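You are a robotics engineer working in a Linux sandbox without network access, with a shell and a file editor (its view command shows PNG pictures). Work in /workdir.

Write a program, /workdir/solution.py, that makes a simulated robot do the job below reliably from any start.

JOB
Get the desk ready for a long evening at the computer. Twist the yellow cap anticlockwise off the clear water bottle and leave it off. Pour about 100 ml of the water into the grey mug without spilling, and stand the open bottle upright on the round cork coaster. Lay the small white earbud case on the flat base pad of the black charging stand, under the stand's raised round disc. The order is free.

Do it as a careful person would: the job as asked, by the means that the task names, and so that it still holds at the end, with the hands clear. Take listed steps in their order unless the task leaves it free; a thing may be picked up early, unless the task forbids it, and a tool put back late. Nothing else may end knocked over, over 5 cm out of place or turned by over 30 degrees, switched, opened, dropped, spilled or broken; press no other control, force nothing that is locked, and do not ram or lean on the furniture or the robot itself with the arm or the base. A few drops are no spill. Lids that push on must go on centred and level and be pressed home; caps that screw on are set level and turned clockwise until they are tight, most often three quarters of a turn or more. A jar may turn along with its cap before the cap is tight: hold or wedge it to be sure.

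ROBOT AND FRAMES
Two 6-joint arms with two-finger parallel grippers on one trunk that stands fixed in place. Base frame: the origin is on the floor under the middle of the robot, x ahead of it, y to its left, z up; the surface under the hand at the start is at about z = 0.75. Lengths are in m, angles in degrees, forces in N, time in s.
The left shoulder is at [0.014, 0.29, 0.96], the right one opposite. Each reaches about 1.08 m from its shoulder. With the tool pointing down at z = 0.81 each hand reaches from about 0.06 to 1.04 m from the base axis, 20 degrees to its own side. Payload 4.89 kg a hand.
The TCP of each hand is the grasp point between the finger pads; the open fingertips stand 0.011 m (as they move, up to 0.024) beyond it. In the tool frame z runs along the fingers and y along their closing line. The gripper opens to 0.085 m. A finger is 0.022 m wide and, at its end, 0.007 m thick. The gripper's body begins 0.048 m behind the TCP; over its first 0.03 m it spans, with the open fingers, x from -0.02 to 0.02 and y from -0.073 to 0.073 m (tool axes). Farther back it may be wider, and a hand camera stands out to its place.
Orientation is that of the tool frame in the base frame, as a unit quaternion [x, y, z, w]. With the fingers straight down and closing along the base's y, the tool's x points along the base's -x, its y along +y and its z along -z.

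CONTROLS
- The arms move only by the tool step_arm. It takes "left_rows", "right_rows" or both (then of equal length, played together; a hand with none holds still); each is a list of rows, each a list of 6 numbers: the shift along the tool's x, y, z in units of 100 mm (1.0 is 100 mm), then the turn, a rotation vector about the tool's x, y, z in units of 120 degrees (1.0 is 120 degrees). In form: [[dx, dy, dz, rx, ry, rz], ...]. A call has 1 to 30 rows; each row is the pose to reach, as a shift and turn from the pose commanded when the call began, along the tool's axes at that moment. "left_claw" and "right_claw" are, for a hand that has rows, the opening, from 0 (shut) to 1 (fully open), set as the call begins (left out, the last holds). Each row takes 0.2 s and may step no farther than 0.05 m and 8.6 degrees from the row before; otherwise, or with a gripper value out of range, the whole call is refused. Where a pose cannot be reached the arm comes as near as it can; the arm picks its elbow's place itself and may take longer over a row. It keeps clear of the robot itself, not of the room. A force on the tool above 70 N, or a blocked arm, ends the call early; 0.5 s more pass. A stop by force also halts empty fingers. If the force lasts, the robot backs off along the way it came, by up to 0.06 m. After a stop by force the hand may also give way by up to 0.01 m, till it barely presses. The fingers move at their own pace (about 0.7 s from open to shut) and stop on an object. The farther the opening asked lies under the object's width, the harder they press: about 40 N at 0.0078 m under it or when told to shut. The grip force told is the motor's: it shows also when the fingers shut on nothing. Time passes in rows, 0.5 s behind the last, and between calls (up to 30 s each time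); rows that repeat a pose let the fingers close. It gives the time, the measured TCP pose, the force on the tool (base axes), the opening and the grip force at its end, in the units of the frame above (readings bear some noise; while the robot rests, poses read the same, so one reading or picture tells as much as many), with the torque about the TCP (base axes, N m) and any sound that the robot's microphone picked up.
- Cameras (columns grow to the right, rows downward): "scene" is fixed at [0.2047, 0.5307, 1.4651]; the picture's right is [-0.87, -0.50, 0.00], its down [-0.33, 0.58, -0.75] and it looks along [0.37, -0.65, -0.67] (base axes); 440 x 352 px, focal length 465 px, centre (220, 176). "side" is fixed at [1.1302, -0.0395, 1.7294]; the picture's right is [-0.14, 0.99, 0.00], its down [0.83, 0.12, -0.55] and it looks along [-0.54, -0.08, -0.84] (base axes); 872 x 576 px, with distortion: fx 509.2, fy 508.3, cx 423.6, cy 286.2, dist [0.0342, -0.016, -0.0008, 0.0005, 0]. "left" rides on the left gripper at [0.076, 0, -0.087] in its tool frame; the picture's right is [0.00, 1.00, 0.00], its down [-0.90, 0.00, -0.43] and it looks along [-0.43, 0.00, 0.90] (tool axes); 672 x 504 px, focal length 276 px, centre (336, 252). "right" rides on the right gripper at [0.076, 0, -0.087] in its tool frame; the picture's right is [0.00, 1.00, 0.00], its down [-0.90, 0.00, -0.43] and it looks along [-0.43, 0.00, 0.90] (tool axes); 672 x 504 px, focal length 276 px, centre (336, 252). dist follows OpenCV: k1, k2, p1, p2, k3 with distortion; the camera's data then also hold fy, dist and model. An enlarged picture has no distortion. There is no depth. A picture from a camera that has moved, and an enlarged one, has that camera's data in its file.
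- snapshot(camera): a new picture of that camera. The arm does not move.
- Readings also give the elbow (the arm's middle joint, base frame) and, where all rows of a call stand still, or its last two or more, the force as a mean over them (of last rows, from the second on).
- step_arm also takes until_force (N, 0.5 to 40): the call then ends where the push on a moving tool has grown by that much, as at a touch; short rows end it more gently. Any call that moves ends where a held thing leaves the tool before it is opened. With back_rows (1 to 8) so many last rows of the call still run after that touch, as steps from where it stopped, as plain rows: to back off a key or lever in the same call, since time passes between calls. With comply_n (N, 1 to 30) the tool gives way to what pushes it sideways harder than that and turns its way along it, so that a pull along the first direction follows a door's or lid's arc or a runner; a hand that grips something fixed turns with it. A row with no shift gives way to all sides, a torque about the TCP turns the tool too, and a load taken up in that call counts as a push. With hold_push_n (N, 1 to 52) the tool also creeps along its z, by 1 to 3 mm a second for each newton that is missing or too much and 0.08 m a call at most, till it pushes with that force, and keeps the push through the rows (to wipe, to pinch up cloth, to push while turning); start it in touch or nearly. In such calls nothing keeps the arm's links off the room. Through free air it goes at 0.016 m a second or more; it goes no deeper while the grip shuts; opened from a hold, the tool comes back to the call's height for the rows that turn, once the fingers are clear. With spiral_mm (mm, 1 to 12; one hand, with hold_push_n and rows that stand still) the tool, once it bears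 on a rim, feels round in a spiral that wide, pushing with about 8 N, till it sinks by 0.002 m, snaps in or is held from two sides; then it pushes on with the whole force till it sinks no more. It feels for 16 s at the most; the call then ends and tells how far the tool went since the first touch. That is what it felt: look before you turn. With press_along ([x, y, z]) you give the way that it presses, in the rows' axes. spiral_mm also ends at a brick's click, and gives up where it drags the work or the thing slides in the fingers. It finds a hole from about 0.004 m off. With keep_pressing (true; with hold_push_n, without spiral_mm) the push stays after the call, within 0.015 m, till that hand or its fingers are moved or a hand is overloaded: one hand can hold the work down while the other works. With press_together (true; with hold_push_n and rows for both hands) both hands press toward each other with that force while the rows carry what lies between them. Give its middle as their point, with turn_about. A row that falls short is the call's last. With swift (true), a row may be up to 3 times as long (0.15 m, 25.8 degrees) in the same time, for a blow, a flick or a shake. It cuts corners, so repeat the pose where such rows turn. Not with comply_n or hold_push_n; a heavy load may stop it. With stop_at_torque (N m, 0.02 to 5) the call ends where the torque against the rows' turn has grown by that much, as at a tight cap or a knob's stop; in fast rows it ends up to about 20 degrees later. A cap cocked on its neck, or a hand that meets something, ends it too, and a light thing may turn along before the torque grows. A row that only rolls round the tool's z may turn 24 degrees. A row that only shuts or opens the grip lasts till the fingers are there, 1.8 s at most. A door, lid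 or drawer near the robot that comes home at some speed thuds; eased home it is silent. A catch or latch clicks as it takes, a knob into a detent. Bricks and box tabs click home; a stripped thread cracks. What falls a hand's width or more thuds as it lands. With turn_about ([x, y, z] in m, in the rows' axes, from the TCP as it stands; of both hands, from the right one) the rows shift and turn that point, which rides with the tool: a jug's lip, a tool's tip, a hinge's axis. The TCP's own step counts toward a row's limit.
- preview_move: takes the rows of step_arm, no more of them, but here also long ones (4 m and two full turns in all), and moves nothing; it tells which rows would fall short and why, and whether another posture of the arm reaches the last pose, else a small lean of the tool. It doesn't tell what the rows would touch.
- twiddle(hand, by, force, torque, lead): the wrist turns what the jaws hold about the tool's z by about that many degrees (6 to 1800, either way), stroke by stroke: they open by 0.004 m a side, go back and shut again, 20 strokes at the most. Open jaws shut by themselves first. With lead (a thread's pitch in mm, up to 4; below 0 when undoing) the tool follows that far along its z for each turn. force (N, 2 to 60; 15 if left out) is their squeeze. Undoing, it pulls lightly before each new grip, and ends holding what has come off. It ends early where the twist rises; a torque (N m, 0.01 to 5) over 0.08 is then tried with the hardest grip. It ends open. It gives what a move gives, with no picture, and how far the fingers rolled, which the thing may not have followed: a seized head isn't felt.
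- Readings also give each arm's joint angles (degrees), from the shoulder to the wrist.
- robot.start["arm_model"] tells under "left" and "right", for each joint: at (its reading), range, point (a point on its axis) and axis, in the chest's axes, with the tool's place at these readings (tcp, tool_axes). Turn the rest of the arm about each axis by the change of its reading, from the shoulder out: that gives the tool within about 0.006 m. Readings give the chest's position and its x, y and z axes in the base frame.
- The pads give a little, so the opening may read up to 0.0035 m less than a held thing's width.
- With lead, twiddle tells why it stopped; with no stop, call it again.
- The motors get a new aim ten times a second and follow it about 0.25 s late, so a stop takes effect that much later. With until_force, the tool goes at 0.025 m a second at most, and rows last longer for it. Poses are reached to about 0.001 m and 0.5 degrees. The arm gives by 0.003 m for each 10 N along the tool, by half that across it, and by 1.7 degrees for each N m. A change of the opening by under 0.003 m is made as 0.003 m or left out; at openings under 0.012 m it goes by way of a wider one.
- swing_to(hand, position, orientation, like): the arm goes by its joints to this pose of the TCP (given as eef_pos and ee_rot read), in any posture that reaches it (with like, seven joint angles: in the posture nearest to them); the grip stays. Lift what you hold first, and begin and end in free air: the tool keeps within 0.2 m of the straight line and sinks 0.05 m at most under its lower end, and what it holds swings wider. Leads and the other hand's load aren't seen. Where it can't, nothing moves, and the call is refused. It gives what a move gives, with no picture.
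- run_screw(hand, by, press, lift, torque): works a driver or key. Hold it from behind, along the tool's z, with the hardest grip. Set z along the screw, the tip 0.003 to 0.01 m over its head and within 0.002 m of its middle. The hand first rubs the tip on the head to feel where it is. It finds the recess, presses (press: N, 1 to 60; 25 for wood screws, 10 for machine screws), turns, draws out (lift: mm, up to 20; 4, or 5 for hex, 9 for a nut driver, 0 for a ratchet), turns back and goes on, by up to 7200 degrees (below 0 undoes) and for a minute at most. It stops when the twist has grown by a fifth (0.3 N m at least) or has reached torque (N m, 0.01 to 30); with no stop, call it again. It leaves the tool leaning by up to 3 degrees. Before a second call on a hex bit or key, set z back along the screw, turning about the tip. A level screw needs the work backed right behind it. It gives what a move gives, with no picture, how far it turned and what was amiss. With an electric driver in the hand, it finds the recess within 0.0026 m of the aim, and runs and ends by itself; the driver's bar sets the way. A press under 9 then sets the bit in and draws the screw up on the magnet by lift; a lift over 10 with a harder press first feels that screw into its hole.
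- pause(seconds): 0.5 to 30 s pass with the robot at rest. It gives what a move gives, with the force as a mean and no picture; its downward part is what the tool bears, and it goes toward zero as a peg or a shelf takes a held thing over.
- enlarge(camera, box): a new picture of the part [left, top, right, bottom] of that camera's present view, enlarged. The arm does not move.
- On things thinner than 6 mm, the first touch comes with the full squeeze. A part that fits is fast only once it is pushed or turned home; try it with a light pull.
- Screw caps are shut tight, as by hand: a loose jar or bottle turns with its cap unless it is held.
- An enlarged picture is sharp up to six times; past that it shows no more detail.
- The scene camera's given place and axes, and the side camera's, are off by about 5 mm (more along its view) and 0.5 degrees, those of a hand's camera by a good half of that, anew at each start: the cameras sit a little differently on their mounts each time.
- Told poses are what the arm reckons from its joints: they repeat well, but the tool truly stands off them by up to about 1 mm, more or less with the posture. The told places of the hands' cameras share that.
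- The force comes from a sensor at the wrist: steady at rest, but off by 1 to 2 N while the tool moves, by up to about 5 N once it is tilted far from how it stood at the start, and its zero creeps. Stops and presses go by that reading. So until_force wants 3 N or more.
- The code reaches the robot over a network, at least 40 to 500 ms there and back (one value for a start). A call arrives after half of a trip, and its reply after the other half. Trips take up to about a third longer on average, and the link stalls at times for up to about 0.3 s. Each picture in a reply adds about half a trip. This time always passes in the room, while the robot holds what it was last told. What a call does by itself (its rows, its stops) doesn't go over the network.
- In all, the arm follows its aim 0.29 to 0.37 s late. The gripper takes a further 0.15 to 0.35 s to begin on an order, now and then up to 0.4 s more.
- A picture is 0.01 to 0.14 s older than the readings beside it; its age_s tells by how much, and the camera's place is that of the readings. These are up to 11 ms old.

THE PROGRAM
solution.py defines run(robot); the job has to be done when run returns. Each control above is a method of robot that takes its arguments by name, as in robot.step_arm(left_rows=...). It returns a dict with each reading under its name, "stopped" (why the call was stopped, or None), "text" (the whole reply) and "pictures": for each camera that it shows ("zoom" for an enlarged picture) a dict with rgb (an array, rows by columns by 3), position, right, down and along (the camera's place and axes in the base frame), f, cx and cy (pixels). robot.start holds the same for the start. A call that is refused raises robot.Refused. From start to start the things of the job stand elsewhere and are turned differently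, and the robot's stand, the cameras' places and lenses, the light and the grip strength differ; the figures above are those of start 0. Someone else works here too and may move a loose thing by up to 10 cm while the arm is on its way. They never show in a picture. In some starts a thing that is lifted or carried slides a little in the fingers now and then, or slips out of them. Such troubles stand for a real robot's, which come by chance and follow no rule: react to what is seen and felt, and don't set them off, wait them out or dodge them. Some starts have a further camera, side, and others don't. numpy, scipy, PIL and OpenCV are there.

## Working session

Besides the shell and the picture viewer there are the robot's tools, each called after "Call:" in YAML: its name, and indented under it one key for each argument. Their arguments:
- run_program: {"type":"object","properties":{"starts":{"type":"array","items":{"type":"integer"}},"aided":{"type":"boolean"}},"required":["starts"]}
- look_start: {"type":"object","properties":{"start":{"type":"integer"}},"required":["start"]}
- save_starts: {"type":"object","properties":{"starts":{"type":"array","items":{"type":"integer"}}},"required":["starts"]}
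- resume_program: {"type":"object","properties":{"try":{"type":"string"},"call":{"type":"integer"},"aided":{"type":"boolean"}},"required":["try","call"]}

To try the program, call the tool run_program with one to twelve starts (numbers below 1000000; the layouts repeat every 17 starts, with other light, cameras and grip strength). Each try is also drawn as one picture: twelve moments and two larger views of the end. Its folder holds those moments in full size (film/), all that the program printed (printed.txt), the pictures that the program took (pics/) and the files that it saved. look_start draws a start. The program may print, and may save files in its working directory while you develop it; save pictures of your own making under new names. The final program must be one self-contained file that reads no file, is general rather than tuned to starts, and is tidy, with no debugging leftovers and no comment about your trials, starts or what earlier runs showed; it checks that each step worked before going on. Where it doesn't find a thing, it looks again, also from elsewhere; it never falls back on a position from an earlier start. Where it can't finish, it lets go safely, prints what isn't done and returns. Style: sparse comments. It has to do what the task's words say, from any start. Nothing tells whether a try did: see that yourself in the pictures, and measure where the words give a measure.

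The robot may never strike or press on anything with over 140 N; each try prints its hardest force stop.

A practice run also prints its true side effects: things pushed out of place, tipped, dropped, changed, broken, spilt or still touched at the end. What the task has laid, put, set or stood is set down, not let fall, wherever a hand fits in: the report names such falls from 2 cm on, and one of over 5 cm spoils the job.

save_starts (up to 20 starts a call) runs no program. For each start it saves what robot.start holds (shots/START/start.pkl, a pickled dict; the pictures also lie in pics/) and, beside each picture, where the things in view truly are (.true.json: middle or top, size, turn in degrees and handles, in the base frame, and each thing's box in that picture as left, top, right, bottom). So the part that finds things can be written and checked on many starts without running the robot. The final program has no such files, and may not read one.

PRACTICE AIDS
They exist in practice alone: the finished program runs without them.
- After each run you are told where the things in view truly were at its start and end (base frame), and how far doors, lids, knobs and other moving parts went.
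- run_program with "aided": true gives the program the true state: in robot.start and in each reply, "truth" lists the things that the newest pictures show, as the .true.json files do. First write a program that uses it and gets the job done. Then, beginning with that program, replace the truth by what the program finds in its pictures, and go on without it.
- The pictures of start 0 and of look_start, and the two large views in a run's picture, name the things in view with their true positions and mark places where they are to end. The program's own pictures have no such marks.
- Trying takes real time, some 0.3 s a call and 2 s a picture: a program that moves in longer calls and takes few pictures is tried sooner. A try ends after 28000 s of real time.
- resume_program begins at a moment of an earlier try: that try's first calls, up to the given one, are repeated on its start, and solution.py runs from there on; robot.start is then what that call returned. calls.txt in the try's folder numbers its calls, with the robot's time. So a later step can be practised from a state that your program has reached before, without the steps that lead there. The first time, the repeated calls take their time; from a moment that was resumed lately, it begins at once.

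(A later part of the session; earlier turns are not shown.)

```bash
cd /workdir; cat dev/p3_job.py | head -450
```

```text
# ---------------------------------------------------------------- looking

RIGHT_REST = np.array([0.45, -0.42, 1.2, 0, 90, 180])
# Before and after the left wrist is turned over.
LEFT_REST = {1: np.array([0.33, 0.42, 1.25, -180, 90, 0]), -1: np.array([0.52, 0.38, 1.29, -10, 0, 0])}
SURVEY = [(0.52, -0.42, 1.2, -15), (0.72, -0.22, 1.15, 10), (0.68, -0.12, 1.18, 120), (0.56, 0.13, 1.17, 25),
          (0.52, -0.14, 1.2, 0)]
# height looked at, distance, half the width in view, and slants of the view to try
SIGHTS = {'bottle': (CAP_TOP, 0.22, 0.05, (8, 20, 35, 48)), 'mug': (MUG_H, 0.29, 0.085, (10, 20, 30)),
          'coaster': (0, 0.38, 0.085, (10, 25, 35, 45, 52)), 'case': (CASE_H, 0.34, 0.07, (8, 18, 30)),
          'stand': (0.06, 0.4, 0.1, (42, 48))}


class Eye:
    """The right hand's camera."""

    def __init__(self, robot, desk, arm):
        self.robot, self.desk, self.arm = robot, desk, arm
        self.mount = self.tint = None
        self.views, self.last, self.look, self.capped = [], None, None, True

    def snapshot(self):
        return self.robot.snapshot(camera='right')['pictures']['right']

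    def survey(self):
        pictures = []
        wobble = np.random.uniform(-1, 1, 4) * [0.03, 0.05, 0.02, 15] * bool(self.views)
        for x, y, z, yaw in SURVEY + wobble:
            pose = np.array([x, y, z, yaw, 90, 180])
            if self.arm.route(pose) is not None:
                self.arm.travel(pose, step=0.045)
                pictures.append(self.snapshot())
        if not pictures:
            raise Stuck('the desk could not be looked over')
        if self.mount is None:
            self.mount, self.tint = calibrate(pictures + [self.robot.start['pictures']['right']]), desk_tint(pictures)
            log('mount', self.mount, self.tint)  # dbg
        self.views = [View(p, self.mount, self.tint) for p in pictures]

    def zoom(self, point, half):
        """An enlarged view round a point; None if the point is out of the picture."""
        x, y, z = (point - self.arm.position - self.arm.axes @ EYE) @ self.arm.axes @ EYE_AXES
        middle = np.array([x, y]) / max(z, 0.01) * FOCAL + np.array(FRAME) / 2
        if (middle < 10).any() or (middle > np.array(FRAME) - 10).any():
            return None
        size = np.array([4 / 3, 1]) * half * FOCAL / z
        box = np.r_[np.maximum(middle - size, 0), np.minimum(middle + size, FRAME)]
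        picture = self.robot.enlarge(camera='right', box=[int(v) for v in box])['pictures']['zoom']
        self.last = View(picture, self.mount, self.tint)
        return self.last

    def viewpoint(self, name, near, slants=None, towards=None, avoid=()):
        """A pose within reach from which the camera has a free view of a place; None if there is none."""
        height, distance, half, usual = SIGHTS[name]
        point, arm = at(near, height), self.arm
        radial = arm.radial(point)
        towards = radial if towards is None else towards
        blockers = [b for b in (*avoid, arm.other.bodies([arm.other.pose])) if b is not None]
        for farther, slant, turn in product((1, 1.25, 1.55), slants or usual, (0, 25, -25, 50, -50, 80, -80)):
            yaw, dip = radial + wrap(towards + turn - radial), min(90, 130 - slant)
            eye = point - farther * distance * aim(yaw, 90 - slant)[:, 2]
            pose = np.r_[eye - aim(yaw, dip, 180) @ EYE, yaw, dip, 180]
            sight = np.c_[np.linspace(eye, point, 12), np.linspace(0, 0.4 * half, 12)][:-3]
            free = min(self.desk.room(sight, (name, 'top', 'clutter', 'coaster')).min(),
                       *(between(sight, b).min() for b in blockers), 1)
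            if free > 0 and arm.room([pose], avoid=avoid)[0] > 0.03 and arm.route(pose) is not None:
                return pose
        return None

    def go(self, name, near, slants=None, avoid=()):
        pose = self.viewpoint(name, near, slants, avoid=avoid)
        if pose is not None:
            self.arm.travel(pose, step=0.045)
        return pose is not None

    def looks(self, name):
        """The forms in which a thing may show."""
        return {'bottle': ('bottle' if self.capped else 'neck',), 'case': STANCES, 'stand': ('puck',)}.get(name, (name,))

    def glance(self, name, near):
        """Measures a thing from where the camera is."""
        height, _, half, _ = SIGHTS[name]
        view = self.zoom(at(near, height), half)
        for look in () if view is None else self.looks(name):
            place = measure_stand(view, near) if name == 'stand' else measure(view, look, near, half)
            if place is not None:
                log('glance', name, near[:2], place, look)  # dbg
                self.look = look
                return place
        log('glance', name, near[:2], None)  # dbg
        return None

    def guesses(self, name):
        near = self.desk.places.get(name)
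        if near is not None:
            yield near, None
            view = View(self.snapshot(), self.mount, self.tint)
            yield from ((place[1:], None) for look in self.looks(name) for place in spot(view, look, near)[:2])
            yield near, (25, 35, 45)
        for fresh in (near is not None, True):
            if fresh:
                self.survey()
            ranked = zip_longest(*(candidates(self.views, look)[:3] for look in self.looks(name)))
            yield from ((place, None) for places in ranked for place in places if place is not None)

    def find(self, name):
        """Looks closely at a thing, searching farther afield when it isn't where it was."""
        for guess, slants in self.guesses(name):
            for _ in range(2):
                if not self.go(name, guess, slants):
                    break
                guess, before = self.glance(name, guess), guess
                if guess is None:
                    break
                if apart(guess, before) < (0.06 if name == 'stand' else 0.025):
                    self.desk.places[name] = guess
                    if name == 'mug':
                        self.desk.handle = handle_bearing([self.last], guess)
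                    return guess
        self.desk.places.pop(name, None)
        raise Stuck(f'the {name} was not found')


# ---------------------------------------------------------------- the job

WANTED_ML, ENOUGH_ML = 100, 88
GRIP_H, BOTTLE_GRIP, MOST_SLIDE = 0.09, 0.061, 0.008
CAP_GRIP_H, CASE_GRIP_H, CASE_DIP = CAP_H + 0.013, 0.0255, 50
CASE_LOAD = np.array([(0, y, 0.013, 0.018) for y in (-0.012, 0.012)])
# A case that has slid may hang open from its lid.
SAGGING_LOAD = np.vstack([CASE_LOAD, CASE_LOAD + [0.016, 0, 0.019, 0]])
CAP_LOAD = np.array([(0, 0, 0.016, 0.017)])
# What the bottle can hold at a tilt, and where its lip then goes: over the rim, and short of the mug's middle.
HOLDS_TILT, HOLDS_ML = zip((45, 482), (55, 478), (65, 467), (70, 449), (74, 424), (78, 379), (82, 304), (90, 126),
                           (94, 51), (98, 10), (104, 0))
LIP_TILT, LIP_OVER, LIP_SHORT = zip((0, 0.15, 0.1), (25, 0.135, 0.045), (45, 0.09, 0.012), (60, 0.058, 0.009),
                                    (70, 0.042, 0.009), (80, 0.03, 0.009), (90, 0.024, 0.009), (104, 0.022, 0.009))


def pour_pose(mug, yaw, side, lift, tilt):
    ahead = side * heading(yaw - 90)
    over = np.interp(tilt, LIP_TILT, LIP_OVER) + lift * np.interp(tilt, [0, 16, 25, 70], [0, 1, 1, 0])
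    lip = at(mug, MUG_H + over) - np.interp(tilt, LIP_TILT, LIP_SHORT) * ahead
    axes = aim(yaw, 0, side * tilt)
    return np.r_[lip - axes @ [BOTTLE_H - GRIP_H, side * NECK_R, 0], yaw, 0, side * tilt]


def side_approach(place, height, yaw):
    """The left hand's way to a bottle: above and behind it, behind it, round it."""
    grasp = np.r_[at(place, height + GRIP_H), yaw, 0, 0]
    behind = shifted(grasp, 0.02 * UP - 0.042 * heading(yaw))
    return [shifted(behind, 0.16 * UP), behind, grasp]


class Job:
    def __init__(self, robot):
        self.robot, self.desk = robot, Desk()
        self.left, self.right = Arm(robot, self.desk, 'left'), Arm(robot, self.desk, 'right')
        self.left.other, self.right.other = self.right, self.left
        self.eye = Eye(robot, self.desk, self.right)
        self.troubles = (Stuck, robot.Refused)
        self.poured = 0.0
        self.pouring = self.label = None

    def look_round(self):
        desk, eye, arm = self.desk, self.eye, self.left
        arm.move(np.r_[arm.pose[:2], LEFT_REST[1][2:]], 0.04)
        arm.travel(LEFT_REST[1], step=0.045)
        eye.survey()
        clutter, desk.front = clutter_map(eye.views)
        desk.set_clutter(clutter)
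        for name in ('bottle', 'mug', 'coaster', 'case'):
            for place in candidates(eye.views, name)[:1]:
                desk.places[name] = place[:3]
                desk.claim(name)
        log('survey', desk.front, desk.places)  # dbg
        for name in ('stand', 'coaster'):
            with suppress(Stuck):
                self.find(name)

    def find(self, name):
        first = name not in self.desk.places
        place = self.eye.find(name)
        if first or name == 'case':
            self.desk.claim(name)
        return place

    def rest_right(self):
        self.right.travel(RIGHT_REST, step=0.045)

    def put_down(self, pose, name):
        """Lowers what the right hand holds from just over the pose till it touches, and opens."""
        arm = self.right
        if not arm.feel(shifted(pose, -0.008 * UP)):
            log('no touch')  # dbg
        log('put', name, arm.position - pose[:3], arm.force, arm.width)  # dbg
        arm.move(shifted(arm.pose, 0.0005 * UP))
        arm.grip(arm.width + 0.02)
        arm.load = NO_LOAD
        self.desk.places[name] = np.r_[pose[:2], pose[3] + 90]

    def put_aside(self, name, height, dip):
        """Lays what the right hand holds on a free spot of the desk."""
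        arm = self.right
        for place in self.desk.free_spots(arm.position, (('bottle', 0.08), ('mug', 0.1), ('coaster', 0.09),
                                                         ('case', 0.11)))[:120]:
            end = np.r_[at(place, height), arm.radial(place), dip, 180]
            above = shifted(end, 0.035 * UP)
            if arm.room([above], ('top',), arm.width + 0.02)[0] > 0.02 and arm.route(above) is not None:
                arm.travel(above)
                self.put_down(end, name)
                return arm.move(shifted(end, 0.1 * UP))
        raise Stuck(f'there is no free spot for the {name}')

    # The water

    def best_side(self, place, height):
        """The roomiest way for the left hand to a bottle standing at the place."""
        arm, options = self.left, []
        for yaw in range(-100, 70, 5):
            stages = side_approach(place, height, yaw)
            room = arm.room([stages[0]] + line(stages, 0.045), ('bottle', 'arm'), OPEN, NO_LOAD).min()
            options.append((min(room, 0.03) - 1e-4 * abs(yaw - arm.radial(place) - 10), room, stages))
        _, room, stages = max(options, key=lambda option: option[0])
        log('side', room, stages[-1])  # dbg
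        if room < 0.003:
            raise Stuck('the left hand has no room there')
        return stages

    def turn_left_wrist_over(self):
        """With the wrist turned over, a level hand can work close to the desk."""
        arm = self.left
        for height in (1.3, 1.25, 1.34):
            if arm.flip > 0:
                arm.travel(np.array([0.36, 0.06, height, -110, 0, 0]), step=0.045)
                with suppress(self.robot.Refused):
                    arm.swing(np.array([0.526, 0.06, height, -70, 0, 0]), -1)
        if arm.flip > 0:
            raise Stuck('the left wrist could not be turned over')

    def holds_bottle(self):
        return len(self.left.load) > 0 and abs(self.left.width - BOTTLE_GRIP) < 0.006

    def see_label(self):
        arm = self.left
        return label_edge(View(self.robot.snapshot(camera='left')['pictures']['left']), arm.position, arm.axes)

    def slide(self):
        """How far the bottle has moved in the fingers since it was gripped."""
        label = self.see_label()
        slide = 0 if label is None or self.label is None else abs(self.label - label)
        self.left.load = bottle_spheres(GRIP_H + slide)
        return slide

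    def take_bottle(self):
        arm, eye = self.left, self.eye
        for _ in range(4):
            bottle = self.find('bottle')
            self.rest_right()
            self.turn_left_wrist_over()
            raised = 'coaster' in self.desk.places and apart(bottle, self.desk.places['coaster']) < COASTER_R
            stages = self.best_side(bottle, COASTER_H * raised)
            arm.grip(OPEN)
            arm.travel(stages[0])
            if not eye.go('bottle', bottle, (20, 30, 40), [arm.bodies([stages[0]] + line(stages, 0.045))]):
                raise Stuck('the bottle cannot be watched')
            for k, stage in enumerate(stages):
                if k and (arm.feel(stage, 5, 0.005) if k == 2 else arm.move(stage)):
                    break
                seen = eye.glance('bottle', bottle)
                if seen is None or apart(seen, bottle) > 0.008:
                    break
            else:
                if abs(arm.grip(0) - BOTTLE_GRIP) < 0.006:
                    arm.load, self.label = bottle_spheres(GRIP_H), self.see_label()
                    return
                arm.grip(OPEN)
            arm.follow(line([arm.pose] + stages[:k][::-1]))
            self.rest_right()
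            arm.travel(LEFT_REST[-1])
        raise Stuck('the bottle could not be gripped')

    def twist_cap_off(self, bottle):
        arm = self.right
        pose = np.r_[at(bottle, CAP_TOP - CAP_H + CAP_GRIP_H), arm.radial(bottle) - 60, 90, 180]
        if arm.solve(shifted(pose, 0.05 * UP + 0.01 * heading(arm.radial(bottle)))) is None:
            self.rest_right()
            self.stand_aside(at(bottle) - 0.2 * heading(arm.radial(bottle)))
            raise Stuck('the cap was out of reach')
        arm.grip(0.052)
        arm.travel(shifted(pose, 0.05 * UP))
        if not arm.feel(pose, 6, 0.005):
            for _ in range(3):
                reply = arm.note(self.robot.twiddle(hand='right', by=-900, force=30, torque=2, lead=-3))
                log(reply['stopped'], reply['text'][-250:], arm.angles, arm.width)  # dbg
                if 'come off' in reply['text']:
                    break
            arm.pose = np.r_[arm.position, arm.angles[0] - arm.angles[6], 90, 180]
            if abs(arm.width - 2 * CAP_R) < 0.004:
                arm.grip(0)
                if not arm.feel(shifted(arm.pose, 0.025 * UP), 10, 0.005):
                    arm.load, self.eye.capped = CAP_LOAD, False
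                    return self.put_aside('cap', CAP_GRIP_H, 90)
        arm.grip(0.052)
        arm.move(shifted(arm.pose, 0.05 * UP))

    def uncap(self):
        for tries_left in (3, 2, 1, 0):
            self.right.grip(OPEN)
            bottle = self.find('bottle')
            self.eye.capped = cap_is_on(self.eye.last, bottle)
            if not self.eye.capped:
                return
            if tries_left:
                self.twist_cap_off(bottle)
        raise Stuck('the cap did not come off')

    def plan_pour(self, mug):
        """Chooses from where to pour, and from where the camera sees into the mug meanwhile."""
        arm, options, plans = self.left, [], []
        for yaw, side, lift in product(range(-110, 40, 6), (1, -1), (0, 0.035)):
            poses = [pour_pose(mug, yaw, side, lift, tilt) for tilt in range(0, 105, 8)]
            room = arm.room(poses, ('arm',))
            cost = 1e-4 * abs(yaw - arm.radial(mug)) + 0.1 * lift + 0.002 * (side < 0)
            if room.min() > 0.004:
                options.append((room.min() + np.minimum(room, 0.03).mean() - cost, (mug, yaw, side, lift), poses))
        for score, pouring, poses in sorted(options, key=lambda option: -option[0]):
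            way = arm.route(poses[0], margin=0.012)
            here, arm.pose = arm.pose, poses[0]
            watch = way and self.eye.viewpoint('mug', mug, (28,), pouring[1] + 90 * pouring[2], [arm.bodies(poses)])
            arm.pose = here
            if watch is not None:
                far = np.linalg.norm(watch[:3] - at(mug, MUG_H))
                plans.append((score - 0.15 * max(corner[2] for corner in way) - 0.1 * far, pouring, watch))
            if len(plans) == 16:
                break
        if not plans:
            raise Stuck('there is no room to pour')
        log('pour plan', max(plans, key=lambda plan: plan[0]))  # dbg
        return max(plans, key=lambda plan: plan[0])[1:]

    def tilt(self, goal, turn):
        arm = self.left
        now = abs(arm.pose[5])
        tilts = np.linspace(now, goal, math.ceil(abs(goal - now) / turn) + 1)[1:]
        arm.follow([pour_pose(*self.pouring, tilt) for tilt in tilts])

    def read_mug(self, mug):
        """Updates what has been poured; false if the mug or its water isn't seen as expected."""
        seen = self.eye.glance('mug', mug)
        if seen is None or apart(seen, mug) > 0.006:
            return False
        water = water_in(self.eye.last, seen)
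        log('water', self.left.tilted(), water, self.left.pose[5])  # dbg
        if water is not None:
            self.poured = water
        return water is not None

    def lift_bottle(self):
        if self.desk.places.pop('bottle', None) is not None:
            self.left.move(shifted(self.left.pose, 0.03 * UP), 0.007)

    def carry(self, goal):
        self.lift_bottle()
        self.left.travel(goal, margin=0.012, step=0.02)
        if not self.holds_bottle():
            raise Stuck('the bottle slipped')

    def carry_over(self, end):
        self.carry(shifted(end, (0.025 + self.slide()) * UP))

    def pour(self):
        """Pours in steps, reading the mug after each. Ends early if the bottle has to be gripped anew."""
        arm = self.left
        for _ in range(3):
            mug = self.find('mug')
            self.rest_right()
            self.lift_bottle()
            self.pouring, watch = self.plan_pour(mug)
            self.carry(pour_pose(*self.pouring, 0))
            self.right.travel(watch, step=0.045)
            tilt = HOLDS_TILT[0]
            while self.slide() < MOST_SLIDE and self.read_mug(mug):
                if self.poured > WANTED_ML - 6 or tilt >= HOLDS_TILT[-1]:
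                    break
                if arm.pose[5]:
                    more = 35 if self.poured < 4 else 0.7 * (WANTED_ML - self.poured)
                    tilt = arm.tilted()
                    holds = np.interp(tilt, HOLDS_TILT, HOLDS_ML) - more
                    tilt = max(np.interp(holds, HOLDS_ML[::-1], HOLDS_TILT[::-1]), tilt + 0.2)
                self.tilt(tilt, 2 if arm.pose[5] else 4)
                arm.rest(3)
            self.tilt(0, 5)
            if (self.read_mug(mug) and self.poured > ENOUGH_ML) or self.slide() >= MOST_SLIDE:
                return
        raise Stuck(f'the mug holds about {self.poured:.0f} ml')

    def stand_bottle(self):
        coaster = self.desk.places['coaster'] if 'coaster' in self.desk.places else self.find('coaster')
        for _ in range(4):
            end = self.best_side(coaster, COASTER_H)[-1]
            self.rest_right()
            self.carry_over(end)
            coaster = self.find('coaster')
            if apart(coaster, end) < 0.006:
                self.rest_right()
                return self.lower_bottle(end)
        raise Stuck('the coaster was not under the bottle')

    def stand_aside(self, near):
        """Stands the bottle on a free spot of the desk."""
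        self.lift_bottle()
        for place in self.desk.free_spots(near)[:60:3]:
            try:
                end = self.best_side(place, 0)[-1]
            except Stuck:
                continue
            self.carry_over(end)
            return self.lower_bottle(end)
        raise Stuck('there is no free spot for the bottle')

    def lower_bottle(self, end):
        self.left.feel(shifted(end, -0.012 * UP))
        log('stood', self.left.position - end[:3], self.left.force)  # dbg
        self.release_bottle()

    def release_bottle(self):
        arm = self.left
        arm.grip(OPEN)
        arm.load = NO_LOAD
        self.desk.places['bottle'] = np.r_[arm.pose[:2], 0]
        above, behind, _ = side_approach(arm.pose, arm.pose[2] - DESK - GRIP_H, arm.pose[3])
        arm.move(behind, 0.01)
        arm.move(above)
        arm.travel(LEFT_REST[-1])

    def bottle_on_coaster(self):
        bottle, coaster = self.find('bottle'), self.find('coaster')
        log('bottle on coaster', bottle, coaster)  # dbg
        return apart(bottle, coaster) < 0.014

    def serve_water(self):
        for tries_left in (3, 2, 1, 0):
            if not self.holds_bottle():
                if self.poured > ENOUGH_ML and self.bottle_on_coaster():
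                    return
                if not tries_left:
                    raise Stuck('the bottle kept sliding or did not stay on the coaster')
```

```bash
cd /workdir; cat dev/p3_job.py | tail -n +451
```

```text
                self.find('mug')
                self.take_bottle()
            if self.poured <= ENOUGH_ML:
                if 'bottle' in self.desk.places:
                    self.uncap()
                self.pour()
            self.stand_bottle()

    # The earbud case

    def case_grasp(self, case, dip, sides):
        """The roomiest grasp as (room, pose, opening); sides are turns from closing along the case's length."""
        arm, options = self.right, []
        for side in sides:
            turn = wrap(case[2] + 90 + side - arm.radial(case))
            opening = (CASE_W if side % 180 else CASE_L) + 0.016
            pose = np.r_[at(case, CASE_GRIP_H), arm.radial(case) + turn, dip, 180]
            pose[:3] -= heading(pose[3]) * (0.003 if dip < 90 else 0)
            if abs(turn) < (150 if dip == 90 else 110):
                room = arm.room(line([shifted(pose, 0.1 * UP), pose]), ('top', 'case'), opening, NO_LOAD).min()
                options.append((min(room, 0.02) - abs(turn) * 1e-5, pose, opening))
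        return max(options, key=lambda option: option[0], default=(-1, None, None))

    def pick_case(self, pose, opening):
        """True once the case is in the hand."""
        arm, case = self.right, self.desk.places['case']
        arm.grip(opening)
        arm.travel(shifted(pose, 0.1 * UP))
        for height in (0.035, 0):
            view = self.eye.zoom(at(case, CASE_H), 0.06)
            if view is None or not case_shows(view, case, self.eye.look):
                log('case not there')  # dbg
                break
            if height:
                arm.move(shifted(pose, height * UP))
                continue
            if arm.feel(pose, 6, 0.005) and arm.position[2] > pose[2] + 0.004:
                break
            if abs(arm.grip(0) - (opening - 0.018)) < 0.005:
                arm.load = CASE_LOAD
                log('case held', arm.width)  # dbg
                arm.move(shifted(pose, 0.02 * UP), 0.01)
                del self.desk.places['case']
                return True
            log('case width', arm.width)  # dbg
            arm.grip(opening)
        arm.move(shifted(pose, 0.1 * UP))
        return False

    def move_case_clear(self, case):
        """Lifts the case from above to a spot where it can be taken aslant."""
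        arm = self.right
        room, pose, opening = self.case_grasp(case, 90, (0, 90, 180, 270))
        log('upright grasp', room, pose, opening)  # dbg
        if room < -0.004:
            raise Stuck('there is no room for the fingers round the case')
        ends = []
        for spot_ in self.desk.free_spots(case)[:150:3]:
            for turn in (0, 40, -40):
                place = np.r_[spot_[:2], arm.radial(spot_) + turn + 90]
                end = np.r_[at(place, CASE_GRIP_H), pose[3] + wrap(place[2] - case[2], 180), 90, 180]
                room = min(self.case_grasp(place, CASE_DIP, (0, 180))[0],
                           arm.room([end], ('top', 'case'), opening)[0])
                ends.append((min(room, 0.018) - 0.02 * apart(place, case), end))
        if not ends:
            raise Stuck('there is no free spot for the case')
        end = max(ends, key=lambda option: option[0])[1]
        if self.pick_case(pose, opening):
            arm.travel(shifted(end, 0.025 * UP), margin=0.012, step=0.025)
            self.put_down(end, 'case')
            arm.move(shifted(end, 0.1 * UP))

    def case_on_pad(self):
        stand = self.find('stand')
        case = case_at_stand(self.eye.last, stand)
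        log('on pad', case, stand)  # dbg
        return case is not None and apart(case, stand) < 0.015

    def way_to_pad(self):
        """The right hand's poses in front of the stand, over the pad and on it."""
        arm, stand, options = self.right, self.desk.places['stand'], []
        for turn in (0, 10, -10, 20, -20):
            ahead = heading(stand[2] + turn)
            end = np.r_[at(stand, PAD_H + CASE_GRIP_H) - 0.003 * ahead, stand[2] + turn, CASE_DIP, 180]
            way = [shifted(end, 0.012 * UP - 0.09 * ahead), shifted(end, 0.012 * UP), end]
            room = arm.room(way, ('stand',), OPEN).min()
            if room > 0.008 and arm.route(way[0], margin=0.012) is not None:
                options.append((min(room, 0.014) - 2e-4 * abs(turn), way))
        if not options:
            raise Stuck('there is no room in front of the stand')
        return max(options, key=lambda option: option[0])[1]

    def tip_case_over(self, case):
        """Takes a case that stands on its edge from above and sets it down leaning, so that it settles lid up."""
        lid = lid_side(self.eye.last, case)
        room, pose, opening = self.case_grasp(case, 90, (0, 180))
        log('tip over', lid, room, pose)  # dbg
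        if room < -0.004:
            raise Stuck('there is no room for the fingers round the case')
        if self.pick_case(pose, opening):
            self.put_aside('case', CASE_GRIP_H, 135 if abs(wrap(lid - pose[3])) > 90 else 45)

    def take_case(self):
        """Ends with the case held aslant, lid up. One that lies on its lid is first stood on its edge."""
        for _ in range(8):
            case = self.find('case')
            room, pose, opening = self.case_grasp(case, CASE_DIP, (0, 180))
            log('slanted grasp', room, pose)  # dbg
            if self.eye.look == 'case on edge':
                self.tip_case_over(case)
            elif room < 0.005:
                self.move_case_clear(case)
            elif self.pick_case(pose, opening):
                if not lid_is_down(self.eye.last, at(case), case[2]):
                    return
                self.put_aside('case', CASE_GRIP_H, 135)
        raise Stuck('the case could not be picked up')

    def lay_case(self):
        arm = self.right
        self.find('mug')
        if self.case_on_pad():
            return
        self.take_case()
        before, over, end = self.way_to_pad()
        arm.travel(before, margin=0.012, step=0.025)
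        foot = arm.position + 0.003 * heading(before[3]) - CASE_GRIP_H * UP
        view = self.eye.zoom(foot + CASE_H / 2 * UP, 0.05)
        if view is None or lid_is_down(view, foot, before[3] + 90) is not False:
            arm.move(shifted(before, 0.04 * UP))
            arm.load = SAGGING_LOAD
            raise Stuck('the case slid in the fingers')
        try:
            if arm.feel(over, 6, 0.005):
                raise Stuck('something is in the way of the pad')
            self.put_down(end, 'case')
            arm.move(over, 0.006)
        finally:
            arm.move(before, 0.012)
        arm.move(shifted(before, 0.1 * UP - 0.03 * heading(before[3])))
        if not self.case_on_pad():
            raise Stuck('the case is not on the pad')

    # When something goes wrong

    def free_right_hand(self):
        arm = self.right
        name, height = ('cap', CAP_GRIP_H) if arm.load is CAP_LOAD else ('case', CASE_GRIP_H)
        arm.rest(1)
        if len(arm.load) and arm.width > 0.01:
            self.put_aside(name, height, arm.pose[4])
        elif len(arm.load):
            arm.load = NO_LOAD
            arm.move(shifted(arm.pose, 0.05 * UP))
            self.desk.places[name] = np.r_[arm.position[:2], 0]
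        self.rest_right()
        arm.grip(OPEN)

    def steady_left_hand(self):
        if self.left.pose[5]:
            self.tilt(0, 5)
        if len(self.left.load) and not self.holds_bottle():
            self.release_bottle()

    def free_left_hand(self):
        if self.holds_bottle() and 'bottle' in self.desk.places:
            self.release_bottle()
        elif self.holds_bottle():
            self.stand_aside(self.left.position)

    def recover(self, *steps):
        for step in steps:
            with suppress(*self.troubles):
                step()

    def attempt(self, step):
        """Tries a step a few times; returns why it failed, or None."""
        reason = None
        for _ in range(6):
            try:
                return step()
            except self.troubles as trouble:
                log('trouble', trouble)  # dbg
                reason = str(trouble)
                self.recover(self.steady_left_hand, self.free_right_hand)
        self.recover(self.free_left_hand)
        return reason


def run(robot):
    job = Job(robot)
    reason = job.attempt(job.look_round)
    if reason:
        print('Nothing is done:', reason)
        return
    job.attempt(job.serve_water)
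    case = job.attempt(job.lay_case)
    # Once more, as the bottle or the coaster may have been moved meanwhile.
    water = job.attempt(job.serve_water)
    job.recover(job.free_right_hand)
    if water:
        print('Not done: opening the bottle, pouring and standing it on the coaster;', water)
    if case:
        print('Not done: laying the earbud case on the stand;', case)
    print(f'The mug holds about {job.poured:.0f} ml.')
```

```bash
cd /workdir; cat dev/p1_vision.py
```

```text
# ---------------------------------------------------------------- pictures

EYE = np.array([0.076, 0.0, -0.087])
EYE_AXES = np.array([[0, 1, 0], [-0.9017, 0, -0.4323], [-0.4323, 0, 0.9017]]).T
FRAME, FOCAL = (672, 504), 275.8
# The hand's own fingers and body in its camera's picture.
OWN_HAND = np.array([[0, 385], [140, 350], [195, 288], [255, 288], [245, 370], [245, 430], [427, 430],
                     [427, 370], [417, 288], [477, 288], [532, 350], [672, 385], [672, 504], [0, 504]])


class View:
    def __init__(self, picture, mount=np.zeros(6), tint=np.ones(3)):
        axes = np.column_stack([picture[k] for k in ('right', 'down', 'along')])
        self.eye = picture['position'] + axes @ mount[:3]
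        self.axes = axes @ Rotation.from_rotvec(mount[3:]).as_matrix()
        self.f = picture['f']
        self.centre = np.array([picture['cx'], picture['cy']]) - 0.5
        self.rgb = picture['rgb'].astype(np.float32) / tint.astype(np.float32)
        self.seen = np.ones(self.rgb.shape[:2], np.float32)
        hand = (OWN_HAND - np.array(FRAME) / 2) * self.f / FOCAL + self.centre
        cv2.fillPoly(self.seen, [hand.astype(np.int32)], 0)
        self.channels = {}

    def pixel(self, points):
        c = (np.asarray(points) - self.eye) @ self.axes
        return c[..., :2] / np.maximum(c[..., 2:], 1e-3) * self.f + self.centre

    def ray(self, pixels):
        u = (np.asarray(pixels) - self.centre) / self.f
        return np.concatenate([u, np.ones_like(u[..., :1])], -1) @ self.axes.T

    def channel(self, name):
        if name not in self.channels:
            r, g, b = cv2.split(cv2.GaussianBlur(self.rgb, (0, 0), 0.7) + 8)
            top, low = np.maximum(np.maximum(r, g), b), np.minimum(np.minimum(r, g), b)
            hue = (g - b) / np.maximum(r - b, 4)
            self.channels[name] = {
                'light': lambda: np.log((r + g + b) / 3),
                'white': lambda: np.clip(2 * low - top, 0, 255) / 128,
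                'yellow': lambda: np.clip((np.minimum(r, g) - b) / top * 3 - 0.4, 0, 1) * np.clip(hue * 8 - 4.9, 0, 1),
                'cork': lambda: np.clip((r - b) / 70, 0, 1),
                'blue': lambda: np.log(b / r),
            }[name]().astype(np.float32)
        return self.channels[name]

    def read(self, image, pixels):
        """Values of an image at rows by columns of pixels; NaN where they are not seen."""
        image = self.channel(image) if isinstance(image, str) else image
        u = pixels.astype(np.float32)
        values = cv2.remap(image, u, None, cv2.INTER_LINEAR)
        values[cv2.remap(self.seen, u, None, cv2.INTER_LINEAR) < 0.99] = np.nan
        return values

    def sample(self, image, points):
        return self.read(image, self.pixel(points))


def grid(x0, x1, y0, y1, step, height=0.0):
    x, y = np.meshgrid(np.arange(x0, x1, step), np.arange(y0, y1, step), indexing='ij')
    return np.stack([x, y, np.full_like(x, DESK + height)], -1)


def desk_tint(pictures):
    """Colour cast of the camera, taking the dark desk top as grey."""
    points = grid(0.5, 0.9, -0.4, 0.3, 0.005)
    views = [View(p) for p in pictures]
    colours = np.vstack([v.sample(v.rgb, points).reshape(-1, 3) for v in views])
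    colours = colours[np.isfinite(colours[:, 0]) & (colours.min(1) > 20)]
    return np.median(colours / colours.mean(1, keepdims=True), axis=0)


def calibrate(pictures):
    """How the hand's camera sits on its mount, from features seen in several pictures."""
    sift = cv2.SIFT_create(contrastThreshold=0.012)
    found = []
    for p in pictures:
        grey = (np.sqrt(cv2.cvtColor(p['rgb'], cv2.COLOR_RGB2GRAY) / 255) * 255).astype(np.uint8)
        points, codes = sift.detectAndCompute(grey, View(p).seen.astype(np.uint8))
        found.append((np.array([k.pt for k in points]) - 0.25, codes))
    pairs = []
    for i in range(len(pictures)):
        for j in range(i):
            if min(len(found[i][0]), len(found[j][0])) < 2:
                continue
            matches = cv2.BFMatcher().knnMatch(found[i][1], found[j][1], k=2)
            good = [(m.queryIdx, m.trainIdx) for m, n in matches if m.distance < 0.8 * n.distance]
            if good:
                a, b = np.array(good).T
                pairs.append((i, j, found[i][0][a], found[j][0][b]))
    bare = [dict(p, rgb=p['rgb'][:1, :1]) for p in pictures]

    def meet(mount):
        views = [View(p, mount) for p in bare]
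        gaps, heights = [], []
        for i, j, a, b in pairs:
            ra, rb, base = views[i].ray(a), views[j].ray(b), views[j].eye - views[i].eye
            n = np.cross(ra, rb)
            nn = (n * n).sum(1) + 1e-12
            gaps.append(n @ base / np.sqrt(nn))
            heights.append(views[i].eye[2] + ra[:, 2] * (np.cross(base, rb) * n).sum(1) / nn - DESK)
        return np.concatenate(gaps), np.concatenate(heights)

    mount = np.zeros(6)
    if not pairs:
        return mount
    spread = np.array([0.003, 0.003, 0.006] + [math.radians(0.3)] * 3)
    for gate, level in ((0.012, None), (0.003, None), (0.002, 0.006), (0.002, 0.003)):
        gaps, heights = meet(mount)
        use = (np.abs(gaps) < gate) & (heights > -0.03) & (heights < 0.25)
        if use.sum() < 40:
            return np.zeros(6)
        flat = np.zeros_like(use)
        if level:
            tries = np.arange(-0.022, 0.022, 0.0005)
            top = max(tries, key=lambda h: (use & (np.abs(heights - h) < 0.0015)).sum())
            flat = use & (np.abs(heights - top) < level)

        def misfit(x):
            gaps, heights = meet(x * spread)
            # The camera's height shows only against the desk top; till then it is held.
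            return np.r_[gaps[use] / 0.0008, heights[flat] / 0.002, x, 0 if level else 1000 * EYE_AXES[2] @ x[:3]]

        mount = least_squares(misfit, mount / spread, loss='soft_l1', diff_step=1e-3, x_scale=1.0).x * spread
    return mount


def search(view, channel, outline, height, inside, outside, area, yaws, step, hidden):
    """Places (score, x, y, yaw) where the channel falls across the outline, at all but a few hidden points."""
    points = grid(*area, step, height)
    flat = view.sample(channel, points)
    rows, cols = flat.shape
    pad = int((np.abs(outline[0]).max() * 1.5 + outside) / step) + 2
    flat = np.pad(flat, pad, constant_values=np.nan)

    def moved(offset):
        i, j = pad + np.round(offset[:2] / step).astype(int)
        return flat[i:i + rows, j:j + cols]

    scores = []
    for yaw in yaws:
        edge, normal = (part @ spin(yaw).T for part in outline)
        steps = np.nan_to_num([moved(p - inside * n) - moved(p + outside * n) for p, n in zip(edge, normal)])
        scores.append(np.sort(steps, axis=0)[hidden:hidden + 6].mean(0))
    best, turn = np.max(scores, axis=0), np.argmax(scores, axis=0)
    places = []
    for _ in range(3):
        i, j = np.unravel_index(best.argmax(), best.shape)
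        places.append((best[i, j], *points[i, j, :2], yaws[turn[i, j]]))
        best[np.linalg.norm(points - points[i, j], axis=-1) < 0.03] = -1
    return places


def fit_edges(view, parts, place, reach=0.005, turns=False):
    """Refines a place (x, y, yaw). Each part is (channel, points, outward directions, tangents).

    Returns the place and the share of the points that lie on an edge falling outwards."""
    points, outward, tangent = (np.vstack([part[k] for part in parts]) for k in (1, 2, 3))
    owner = np.concatenate([[k] * len(part[1]) for k, part in enumerate(parts)])
    scale = view.f / np.linalg.norm(at(place, points[:, 2].mean()) - view.eye)
    x = np.r_[place, 0.0]
    free = np.array([1, 1, turns, 1], bool)

    def pixels(x, shift=0):
        return view.pixel((points + outward * x[3] + shift) @ spin(x[2]).T + at(x))

    for width in (reach, reach / 2, reach / 3):
        here = pixels(x)
        normal = (pixels(x, tangent * 1e-4) - here)[:, ::-1] * [1, -1]
        normal /= np.linalg.norm(normal, axis=1, keepdims=True) + 1e-12
        normal *= np.sign(((pixels(x, outward * 1e-4) - here) * normal).sum(1, keepdims=True))
        offsets = np.linspace(-1, 1, 41) * max(width * scale, 2.5)
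        lines = here[:, None] + offsets[None, :, None] * normal[:, None]
        values = np.zeros(lines.shape[:2], np.float32)
        for k, part in enumerate(parts):
            values[owner == k] = view.read(part[0], lines[owner == k])
        fall = np.nan_to_num(values[:, :-4] - values[:, 4:])
        target = lines[np.arange(len(lines)), fall.argmax(1) + 2]
        strong = fall.max(1) > 0.012
        if strong.sum() < 8:
            return np.asarray(place, float), 0.0

        def misfit(change):
            y = x.copy()
            y[free] += change
            return np.r_[(((pixels(y) - target) * normal).sum(1) / scale)[strong], y[3]] * 1000

        fit = least_squares(misfit, np.zeros(free.sum()), loss='cauchy', f_scale=0.6,
                            x_scale=np.array([0.001, 0.001, 1, 0.001])[free])
        x[free] += fit.x
    close = (np.abs(fit.fun[:-1]) < max(1.0, 700 / scale)).sum() / len(points)
    return x[:3], close if abs(x[3]) < 0.003 else 0.0


def level_part(channel, outline, height):
    return channel, outline[0] + height * UP, outline[1], np.cross(UP, outline[1])


# channel, outline, height, inner and outer margin, least contrast
LOOKS = {
    'bottle': ('yellow', lambda n: circle(CAP_R, n), CAP_TOP - 0.004, 0.006, 0.014, 0.3),
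    'neck': ('yellow', lambda n: circle(CAP_R, n), RING_H, 0.001, 0.006, 0.1),
    'mug': ('light', lambda n: circle(MUG_R - 0.0005, n), MUG_H - 0.001, 0.002, 0.005, 0.15),
    'coaster': ('cork', lambda n: circle(COASTER_R, n), COASTER_H - 0.001, 0.006, 0.006, 0.3),
    'case': ('white', lambda n: rounded(CASE_L - 0.001, CASE_W - 0.001, 0.012, n), CASE_H - 0.003, 0.005, 0.009, 0.4),
    'case on edge': ('white', lambda n: rounded(CASE_L - 0.001, CASE_H, 0.005, n), CASE_W - 0.012, 0.005, 0.009, 0.4),
    'puck': ('white', lambda n: circle(PUCK_R, n), PAD_H + PUCK[2], 0.009, 0.012, 0.4),
}
STANCES = ('case', 'case on edge')
WORK_AREA = (0.34, 1.14, -0.7, 0.6)


def spot(view, name, near=None, radius=0.15):
    """Candidates (score, x, y, yaw) for a thing in one view, the best first."""
    channel, outline, height, inside, outside, least = LOOKS[name]
    area = WORK_AREA if near is None else (near[0] - radius, near[0] + radius, near[1] - radius, near[1] + radius)
    yaws = range(-90, 90, 15) if name in STANCES else (0,)
    places = search(view, channel, outline(16), height, inside, outside, area, yaws,
                    0.002 if near is None else 0.0015, 6 if name == 'coaster' else 2)
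    return [p for p in places if p[0] > least]


def candidates(views, name):
    """Places (x, y, yaw, score) where views agree on a thing, the likeliest first."""
    found = np.array([p for view in views for p in spot(view, name)]).reshape(-1, 4)
    places = []
    while len(found):
        close = cdist(found[:, 1:3], found[:, 1:3]) < 0.015
        chosen = close[(close @ found[:, 0]).argmax()]
        group, found = found[chosen], found[~chosen]
        places.append(np.r_[np.median(group[:, 1:3], axis=0), group[group[:, 0].argmax(), 3], group[:, 0].sum()])
    return places


def measure(view, name, near, radius):
    """The exact place (x, y, yaw) of a thing in a close view, or None."""
    channel, outline, height = LOOKS[name][:3]
    for _, *place in spot(view, name, near, radius):
        place, share = fit_edges(view, [level_part(channel, outline(64), height)], place, turns=name in STANCES)
        middle = [at(place, height) + circle(0.008, 12)[0]]
        if name == 'mug' and np.nan_to_num(view.sample('cork', middle)).mean() > 0.6:
            continue
        if name in STANCES and not case_shows(view, place, name):
            continue
        if name == 'case on edge' and lid_side(view, place) is None:
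            continue
        if share > (0.4 if name == 'coaster' else 0.55):
            return place
    return None


def case_shows(view, place, stance):
    """Whether the case's top shows at this place: white, and crossed by no sharp edge."""
    edge, normal = rounded(CASE_L, CASE_W, 0.012, 100)
    if stance == 'case':
        top = np.array([(edge - 0.006 * normal) * k + CASE_H * UP for k in (1, 0.5)])
    else:
        top = np.array([np.linspace([-0.018, y, CASE_W], [0.018, y, CASE_W], 28) for y in (-0.008, 0.008)])
    turned = spin(place[2]).T
    light, white = (np.nan_to_num(view.sample(name, at(place, -0.001) + top @ turned)) for name in ('light', 'white'))
    desk = np.nanmedian(np.r_[view.sample('white', [at(place) + (edge + 0.025 * normal) @ turned])[0], 0.4])
    return np.abs(light[:, 2:] - light[:, :-2]).max() < 0.4 and np.median(white) > desk + 0.35


def lid_comes_first(view, edge, across, along):
    """Whether the thin lid lies between this edge of the case and its dark seam; None if no seam shows."""
    steps = np.arange(-0.006, 0.027, 0.00025)
    points = edge + steps[:, None, None] * across + np.linspace(-0.009, 0.009, 11)[:, None] * along
    light = np.median(np.nan_to_num(view.sample('light', points)), axis=1).astype(np.float32)
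    offsets = steps - steps[np.argmax(light[6:54] - light[:48]) + 3]
    dips = cv2.morphologyEx(light[:, None], cv2.MORPH_BLACKHAT, np.ones((21, 1), np.uint8))[:, 0]
    dips[(offsets < 0.006) | (offsets > 0.02)] = 0
    log('seam', offsets[dips.argmax()], dips.max())  # dbg
    return bool(offsets[dips.argmax()] < CASE_H / 2) if dips.max() > 0.1 else None


def lid_side(view, place):
    """The bearing that the lid of a case on its edge faces; None if unclear."""
    far = place[2] + math.copysign(90, heading(place[2] + 90) @ (at(place) - view.eye))
    edge = at(place, CASE_W - 0.002) + heading(far) * CASE_H / 2
    first = lid_comes_first(view, edge, -heading(far), heading(place[2]))
    return None if first is None else far + 180 * (not first)


def lid_is_down(view, foot, yaw):
    """For a case lying flat with the middle of its underside at foot; None if it doesn't show so."""
    near = yaw + math.copysign(90, heading(yaw + 90) @ (view.eye - foot))
    return lid_comes_first(view, foot + 0.002 * UP + heading(near) * (CASE_W / 2 - 0.001), UP, heading(yaw))


def case_at_stand(view, stand):
    """The middle of a pale body of the case's size on or next to the stand's base, or None."""
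    points = grid(stand[0] - 0.13, stand[0] + 0.06, stand[1] - 0.09, stand[1] + 0.09, 0.001, PAD_H + CASE_H / 2)
    light = view.sample('light', points)
    pale = np.nan_to_num(light) > np.nanpercentile(light, [50, 98]).mean()
    pale = cv2.morphologyEx(pale.astype(np.uint8), cv2.MORPH_OPEN, np.ones((13, 13), np.uint8))
    count, labels = cv2.connectedComponents(pale)
    for k in range(1, count):
        body = labels == k
        if 0.9 < body.sum() * 1e-6 / (CASE_L * CASE_W) < 2 and np.median(light[body]) > np.nanmedian(light) + 0.5:
            return points[body].mean(0)
    return None


def cap_is_on(view, bottle):
    top = at(bottle, CAP_TOP - 0.002) + [circle(r, 12)[0] for r in (0.002, 0.004, 0.006)]
    log('cap top', np.nanmedian(view.sample('yellow', top)))  # dbg
    return np.nanmedian(view.sample('yellow', top)) > 0.5


def label_edge(view, position, axes):
    """How far up the left tool's x the thin green top edge of the bottle's label shows; None if unclear."""
    heights, around = np.arange(-0.03, 0.035, 0.0005), heading(np.linspace(-30, 30, 21)) * 0.031
    r, g, _ = cv2.split(cv2.GaussianBlur(view.rgb, (0, 0), 0.7) + 8)
    scores = []
    for slope in np.linspace(-0.4, 0.4, 17):
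        wall = np.stack(np.broadcast_arrays(heights[:, None] + slope * around[:, 1], around[:, 1], -around[:, 0]), -1)
        green = np.nan_to_num(view.sample(np.log(g / r), position + wall @ axes.T))
        scores.append(np.percentile(cv2.morphologyEx(green, cv2.MORPH_TOPHAT, np.ones((9, 1), np.uint8)), 20, axis=1))
    score = np.max(scores, axis=0)
    log('label', heights[score.argmax()], score.max(), score[np.abs(heights - heights[score.argmax()]) > 0.003].max())  # dbg
    return heights[score.argmax()] if score.max() > 0.05 else None


def stand_parts():
    edge, normal = rounded(0.093, 0.111, 0.02, 140)
    front = normal[:, 0] < -0.45
    edge, normal = edge[front] + [0.0135, 0, 0], normal[front]
    facing = aim(180, -30)
    ring, out = (part @ facing.T for part in circle(PUCK_R, 28))
    stem = np.linspace([0.04, 0, PAD_H + 0.004], [0.04, 0, PAD_H + 0.05], 10)
    side = np.tile([0.0, 1, 0], (10, 1))
    return [level_part('light', (edge, normal), PAD_H - 0.001),
            ('white', ring + PUCK + PAD_H * UP, out, np.cross(facing[:, 2], out)),
            ('light', np.vstack([stem + 0.0042 * side, stem - 0.0042 * side]), np.vstack([-side, side]),
             np.tile(UP, (20, 1)))]


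def measure_stand(view, near):
    """The pad's place (x, y, yaw): its white puck gives a first fix, the base's black front the turn."""
    parts = stand_parts()
    _, edge, normal, _ = parts[0]
    stem = np.linspace([0.04, 0, PAD_H + 0.008], [0.04, 0, PAD_H + 0.05], 12)
    dark = np.vstack([edge - 0.007 * UP, stem])
    light = np.vstack([edge - 0.005 * normal, stem + [0, 0.009, 0]])
    for _, x, y, _ in spot(view, 'puck', near):
        places = [np.r_[(np.array([x, y, 0]) - spin(yaw) @ PUCK)[:2], yaw] for yaw in range(-60, 61, 2)]

        def contrast(place):
            values = view.sample('light', np.array([light, dark]) @ spin(place[2]).T + at(place))
            return np.clip(np.nan_to_num(values[0] - values[1]), -1, 0.7).mean()

        place = max(places, key=contrast)
        if contrast(place) > 0.25:
            place, share = fit_edges(view, parts, place, turns=True)
            if share > 0.55:
                return place
    return None


def handle_bearing(views, mug):
    """Direction of the mug's handle: a pale bar beside the rim in every view. None if unclear."""
    yaws = np.arange(0, 360, 3)
    reach = np.linspace(0.046, 0.068, 8)
    height = np.interp(reach, [0.046, 0.056, 0.068], [0.078, 0.077, 0.067])
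    bar = at(mug) + heading(yaws)[:, None] * reach[:, None] + height[:, None] * UP
    side = heading(yaws + 90)[:, None] * 0.013
    scores = []
    for view in views:
        middle, left, right = (view.sample('light', bar + k * side) for k in (0, 1, -1))
        scores.append(np.clip(np.nan_to_num(middle - np.maximum(left, right)), -0.1, 0.3).mean(1))
    score = np.mean(scores, axis=0)
    best = yaws[score.argmax()]
    rival = score[np.abs(wrap(yaws - best)) > 25].max()
    return float(best) if score.max() > max(rival, 0) + 0.04 else None


MAP_AREA, MAP_STEP = (0.3, 1.15, -0.75, 0.7), 0.004


def on_map(image, x, y):
    i, j = (np.clip(np.round((v - low) / MAP_STEP).astype(int), 0, size - 1)
            for v, low, size in zip((x, y), MAP_AREA[::2], image.shape))
    return image[i, j]


def bareness(view):
    """1 where a picture shows plain dark desk top, 0 elsewhere."""
    light = view.channel('light')
    smooth = cv2.GaussianBlur(light, (0, 0), 1.0)
    edges = cv2.morphologyEx(smooth, cv2.MORPH_GRADIENT, np.ones((3, 3), np.uint8))
    usual = np.nanmedian(view.sample('light', grid(0.5, 0.9, -0.4, 0.3, 0.01)))
    around = cv2.medianBlur(np.clip(light * 40, 0, 255).astype(np.uint8), 61) / 40
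    rgb = cv2.GaussianBlur(view.rgb, (0, 0), 1.2)
    colour = np.ptp(rgb, axis=2) / (rgb.max(2) + 20)
    plain = (edges < 0.2) & (colour < 0.12) & (np.abs(smooth - around) < 0.4) & (np.abs(around - usual - 0.15) < 0.65)
    return large_parts(cv2.morphologyEx(plain.astype(np.uint8), cv2.MORPH_OPEN, np.ones((3, 3), np.uint8)), 4000)


def large_parts(mask, least):
    _, labels, stats, _ = cv2.connectedComponentsWithStats(mask.astype(np.uint8), connectivity=4)
    return ((stats[labels, cv2.CC_STAT_AREA] >= least) & (labels > 0)).astype(np.float32)


def clutter_map(views):
    """Cells of the desk that most views don't show as bare, and the x of the desk's front edge."""
    cells = grid(*MAP_AREA, MAP_STEP, 0.003)
    bare = np.array([view.sample(bareness(view), cells) for view in views])
    taken = (bare > 0.5).sum(0) <= 0.35 * np.isfinite(bare).sum(0)
    front = int(np.argmax(taken.mean(1) < 0.4))
    taken[:front + 2] = False
    return large_parts(taken, 12) > 0, cells[front, 0, 0]


def water_wall(view, mug):
    """Heights on the mug's far inner wall, and its blueness there."""
    heights = np.arange(-0.004, 0.075, 0.00025)
    radii = np.interp(heights, [MUG_FLOOR, MUG_H], MUG_BORE)
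    around = heading(bearing(at(mug) - view.eye) + np.linspace(-40, 40, 41))
    wall = at(mug) + around * radii[:, None, None] + heights[:, None, None] * UP
    sight = view.eye - wall
    mouth = wall + sight * ((MUG_H - heights)[:, None] / sight[..., 2])[..., None] - at(mug, MUG_H)
    blue = np.where(np.linalg.norm(mouth, axis=-1) < MUG_BORE[1] - 0.001, view.sample('blue', wall), np.nan)
    return heights, blue


def water_in(view, mug):
    """Millilitres in the mug, from the line where the bluish water meets the cream wall; None if unclear."""
    heights, blue = water_wall(view, mug)
    rows = np.isfinite(blue).sum(1) > 10
    # Tea stains are narrow brown lines; the closing wipes them out.
    clean = cv2.morphologyEx(np.nan_to_num(blue, nan=-9).astype(np.float32), cv2.MORPH_CLOSE, np.ones((25, 1), np.uint8))
    heights, blue = heights[rows], np.nanmedian(np.where(np.isfinite(blue), clean, np.nan)[rows], axis=1)
    if len(blue) < 100:
        return None
    band = np.convolve(blue, np.ones(10) / 10, 'valid')
    fall = band[:-12] - band[12:]
    if fall.max() < 0.02:
        return None
    depth = max(heights[fall.argmax() + 10] - MUG_FLOOR, 0)
    return math.pi * np.interp(depth / 2, [0, MUG_H - MUG_FLOOR], MUG_BORE) ** 2 * depth * 1e6
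```

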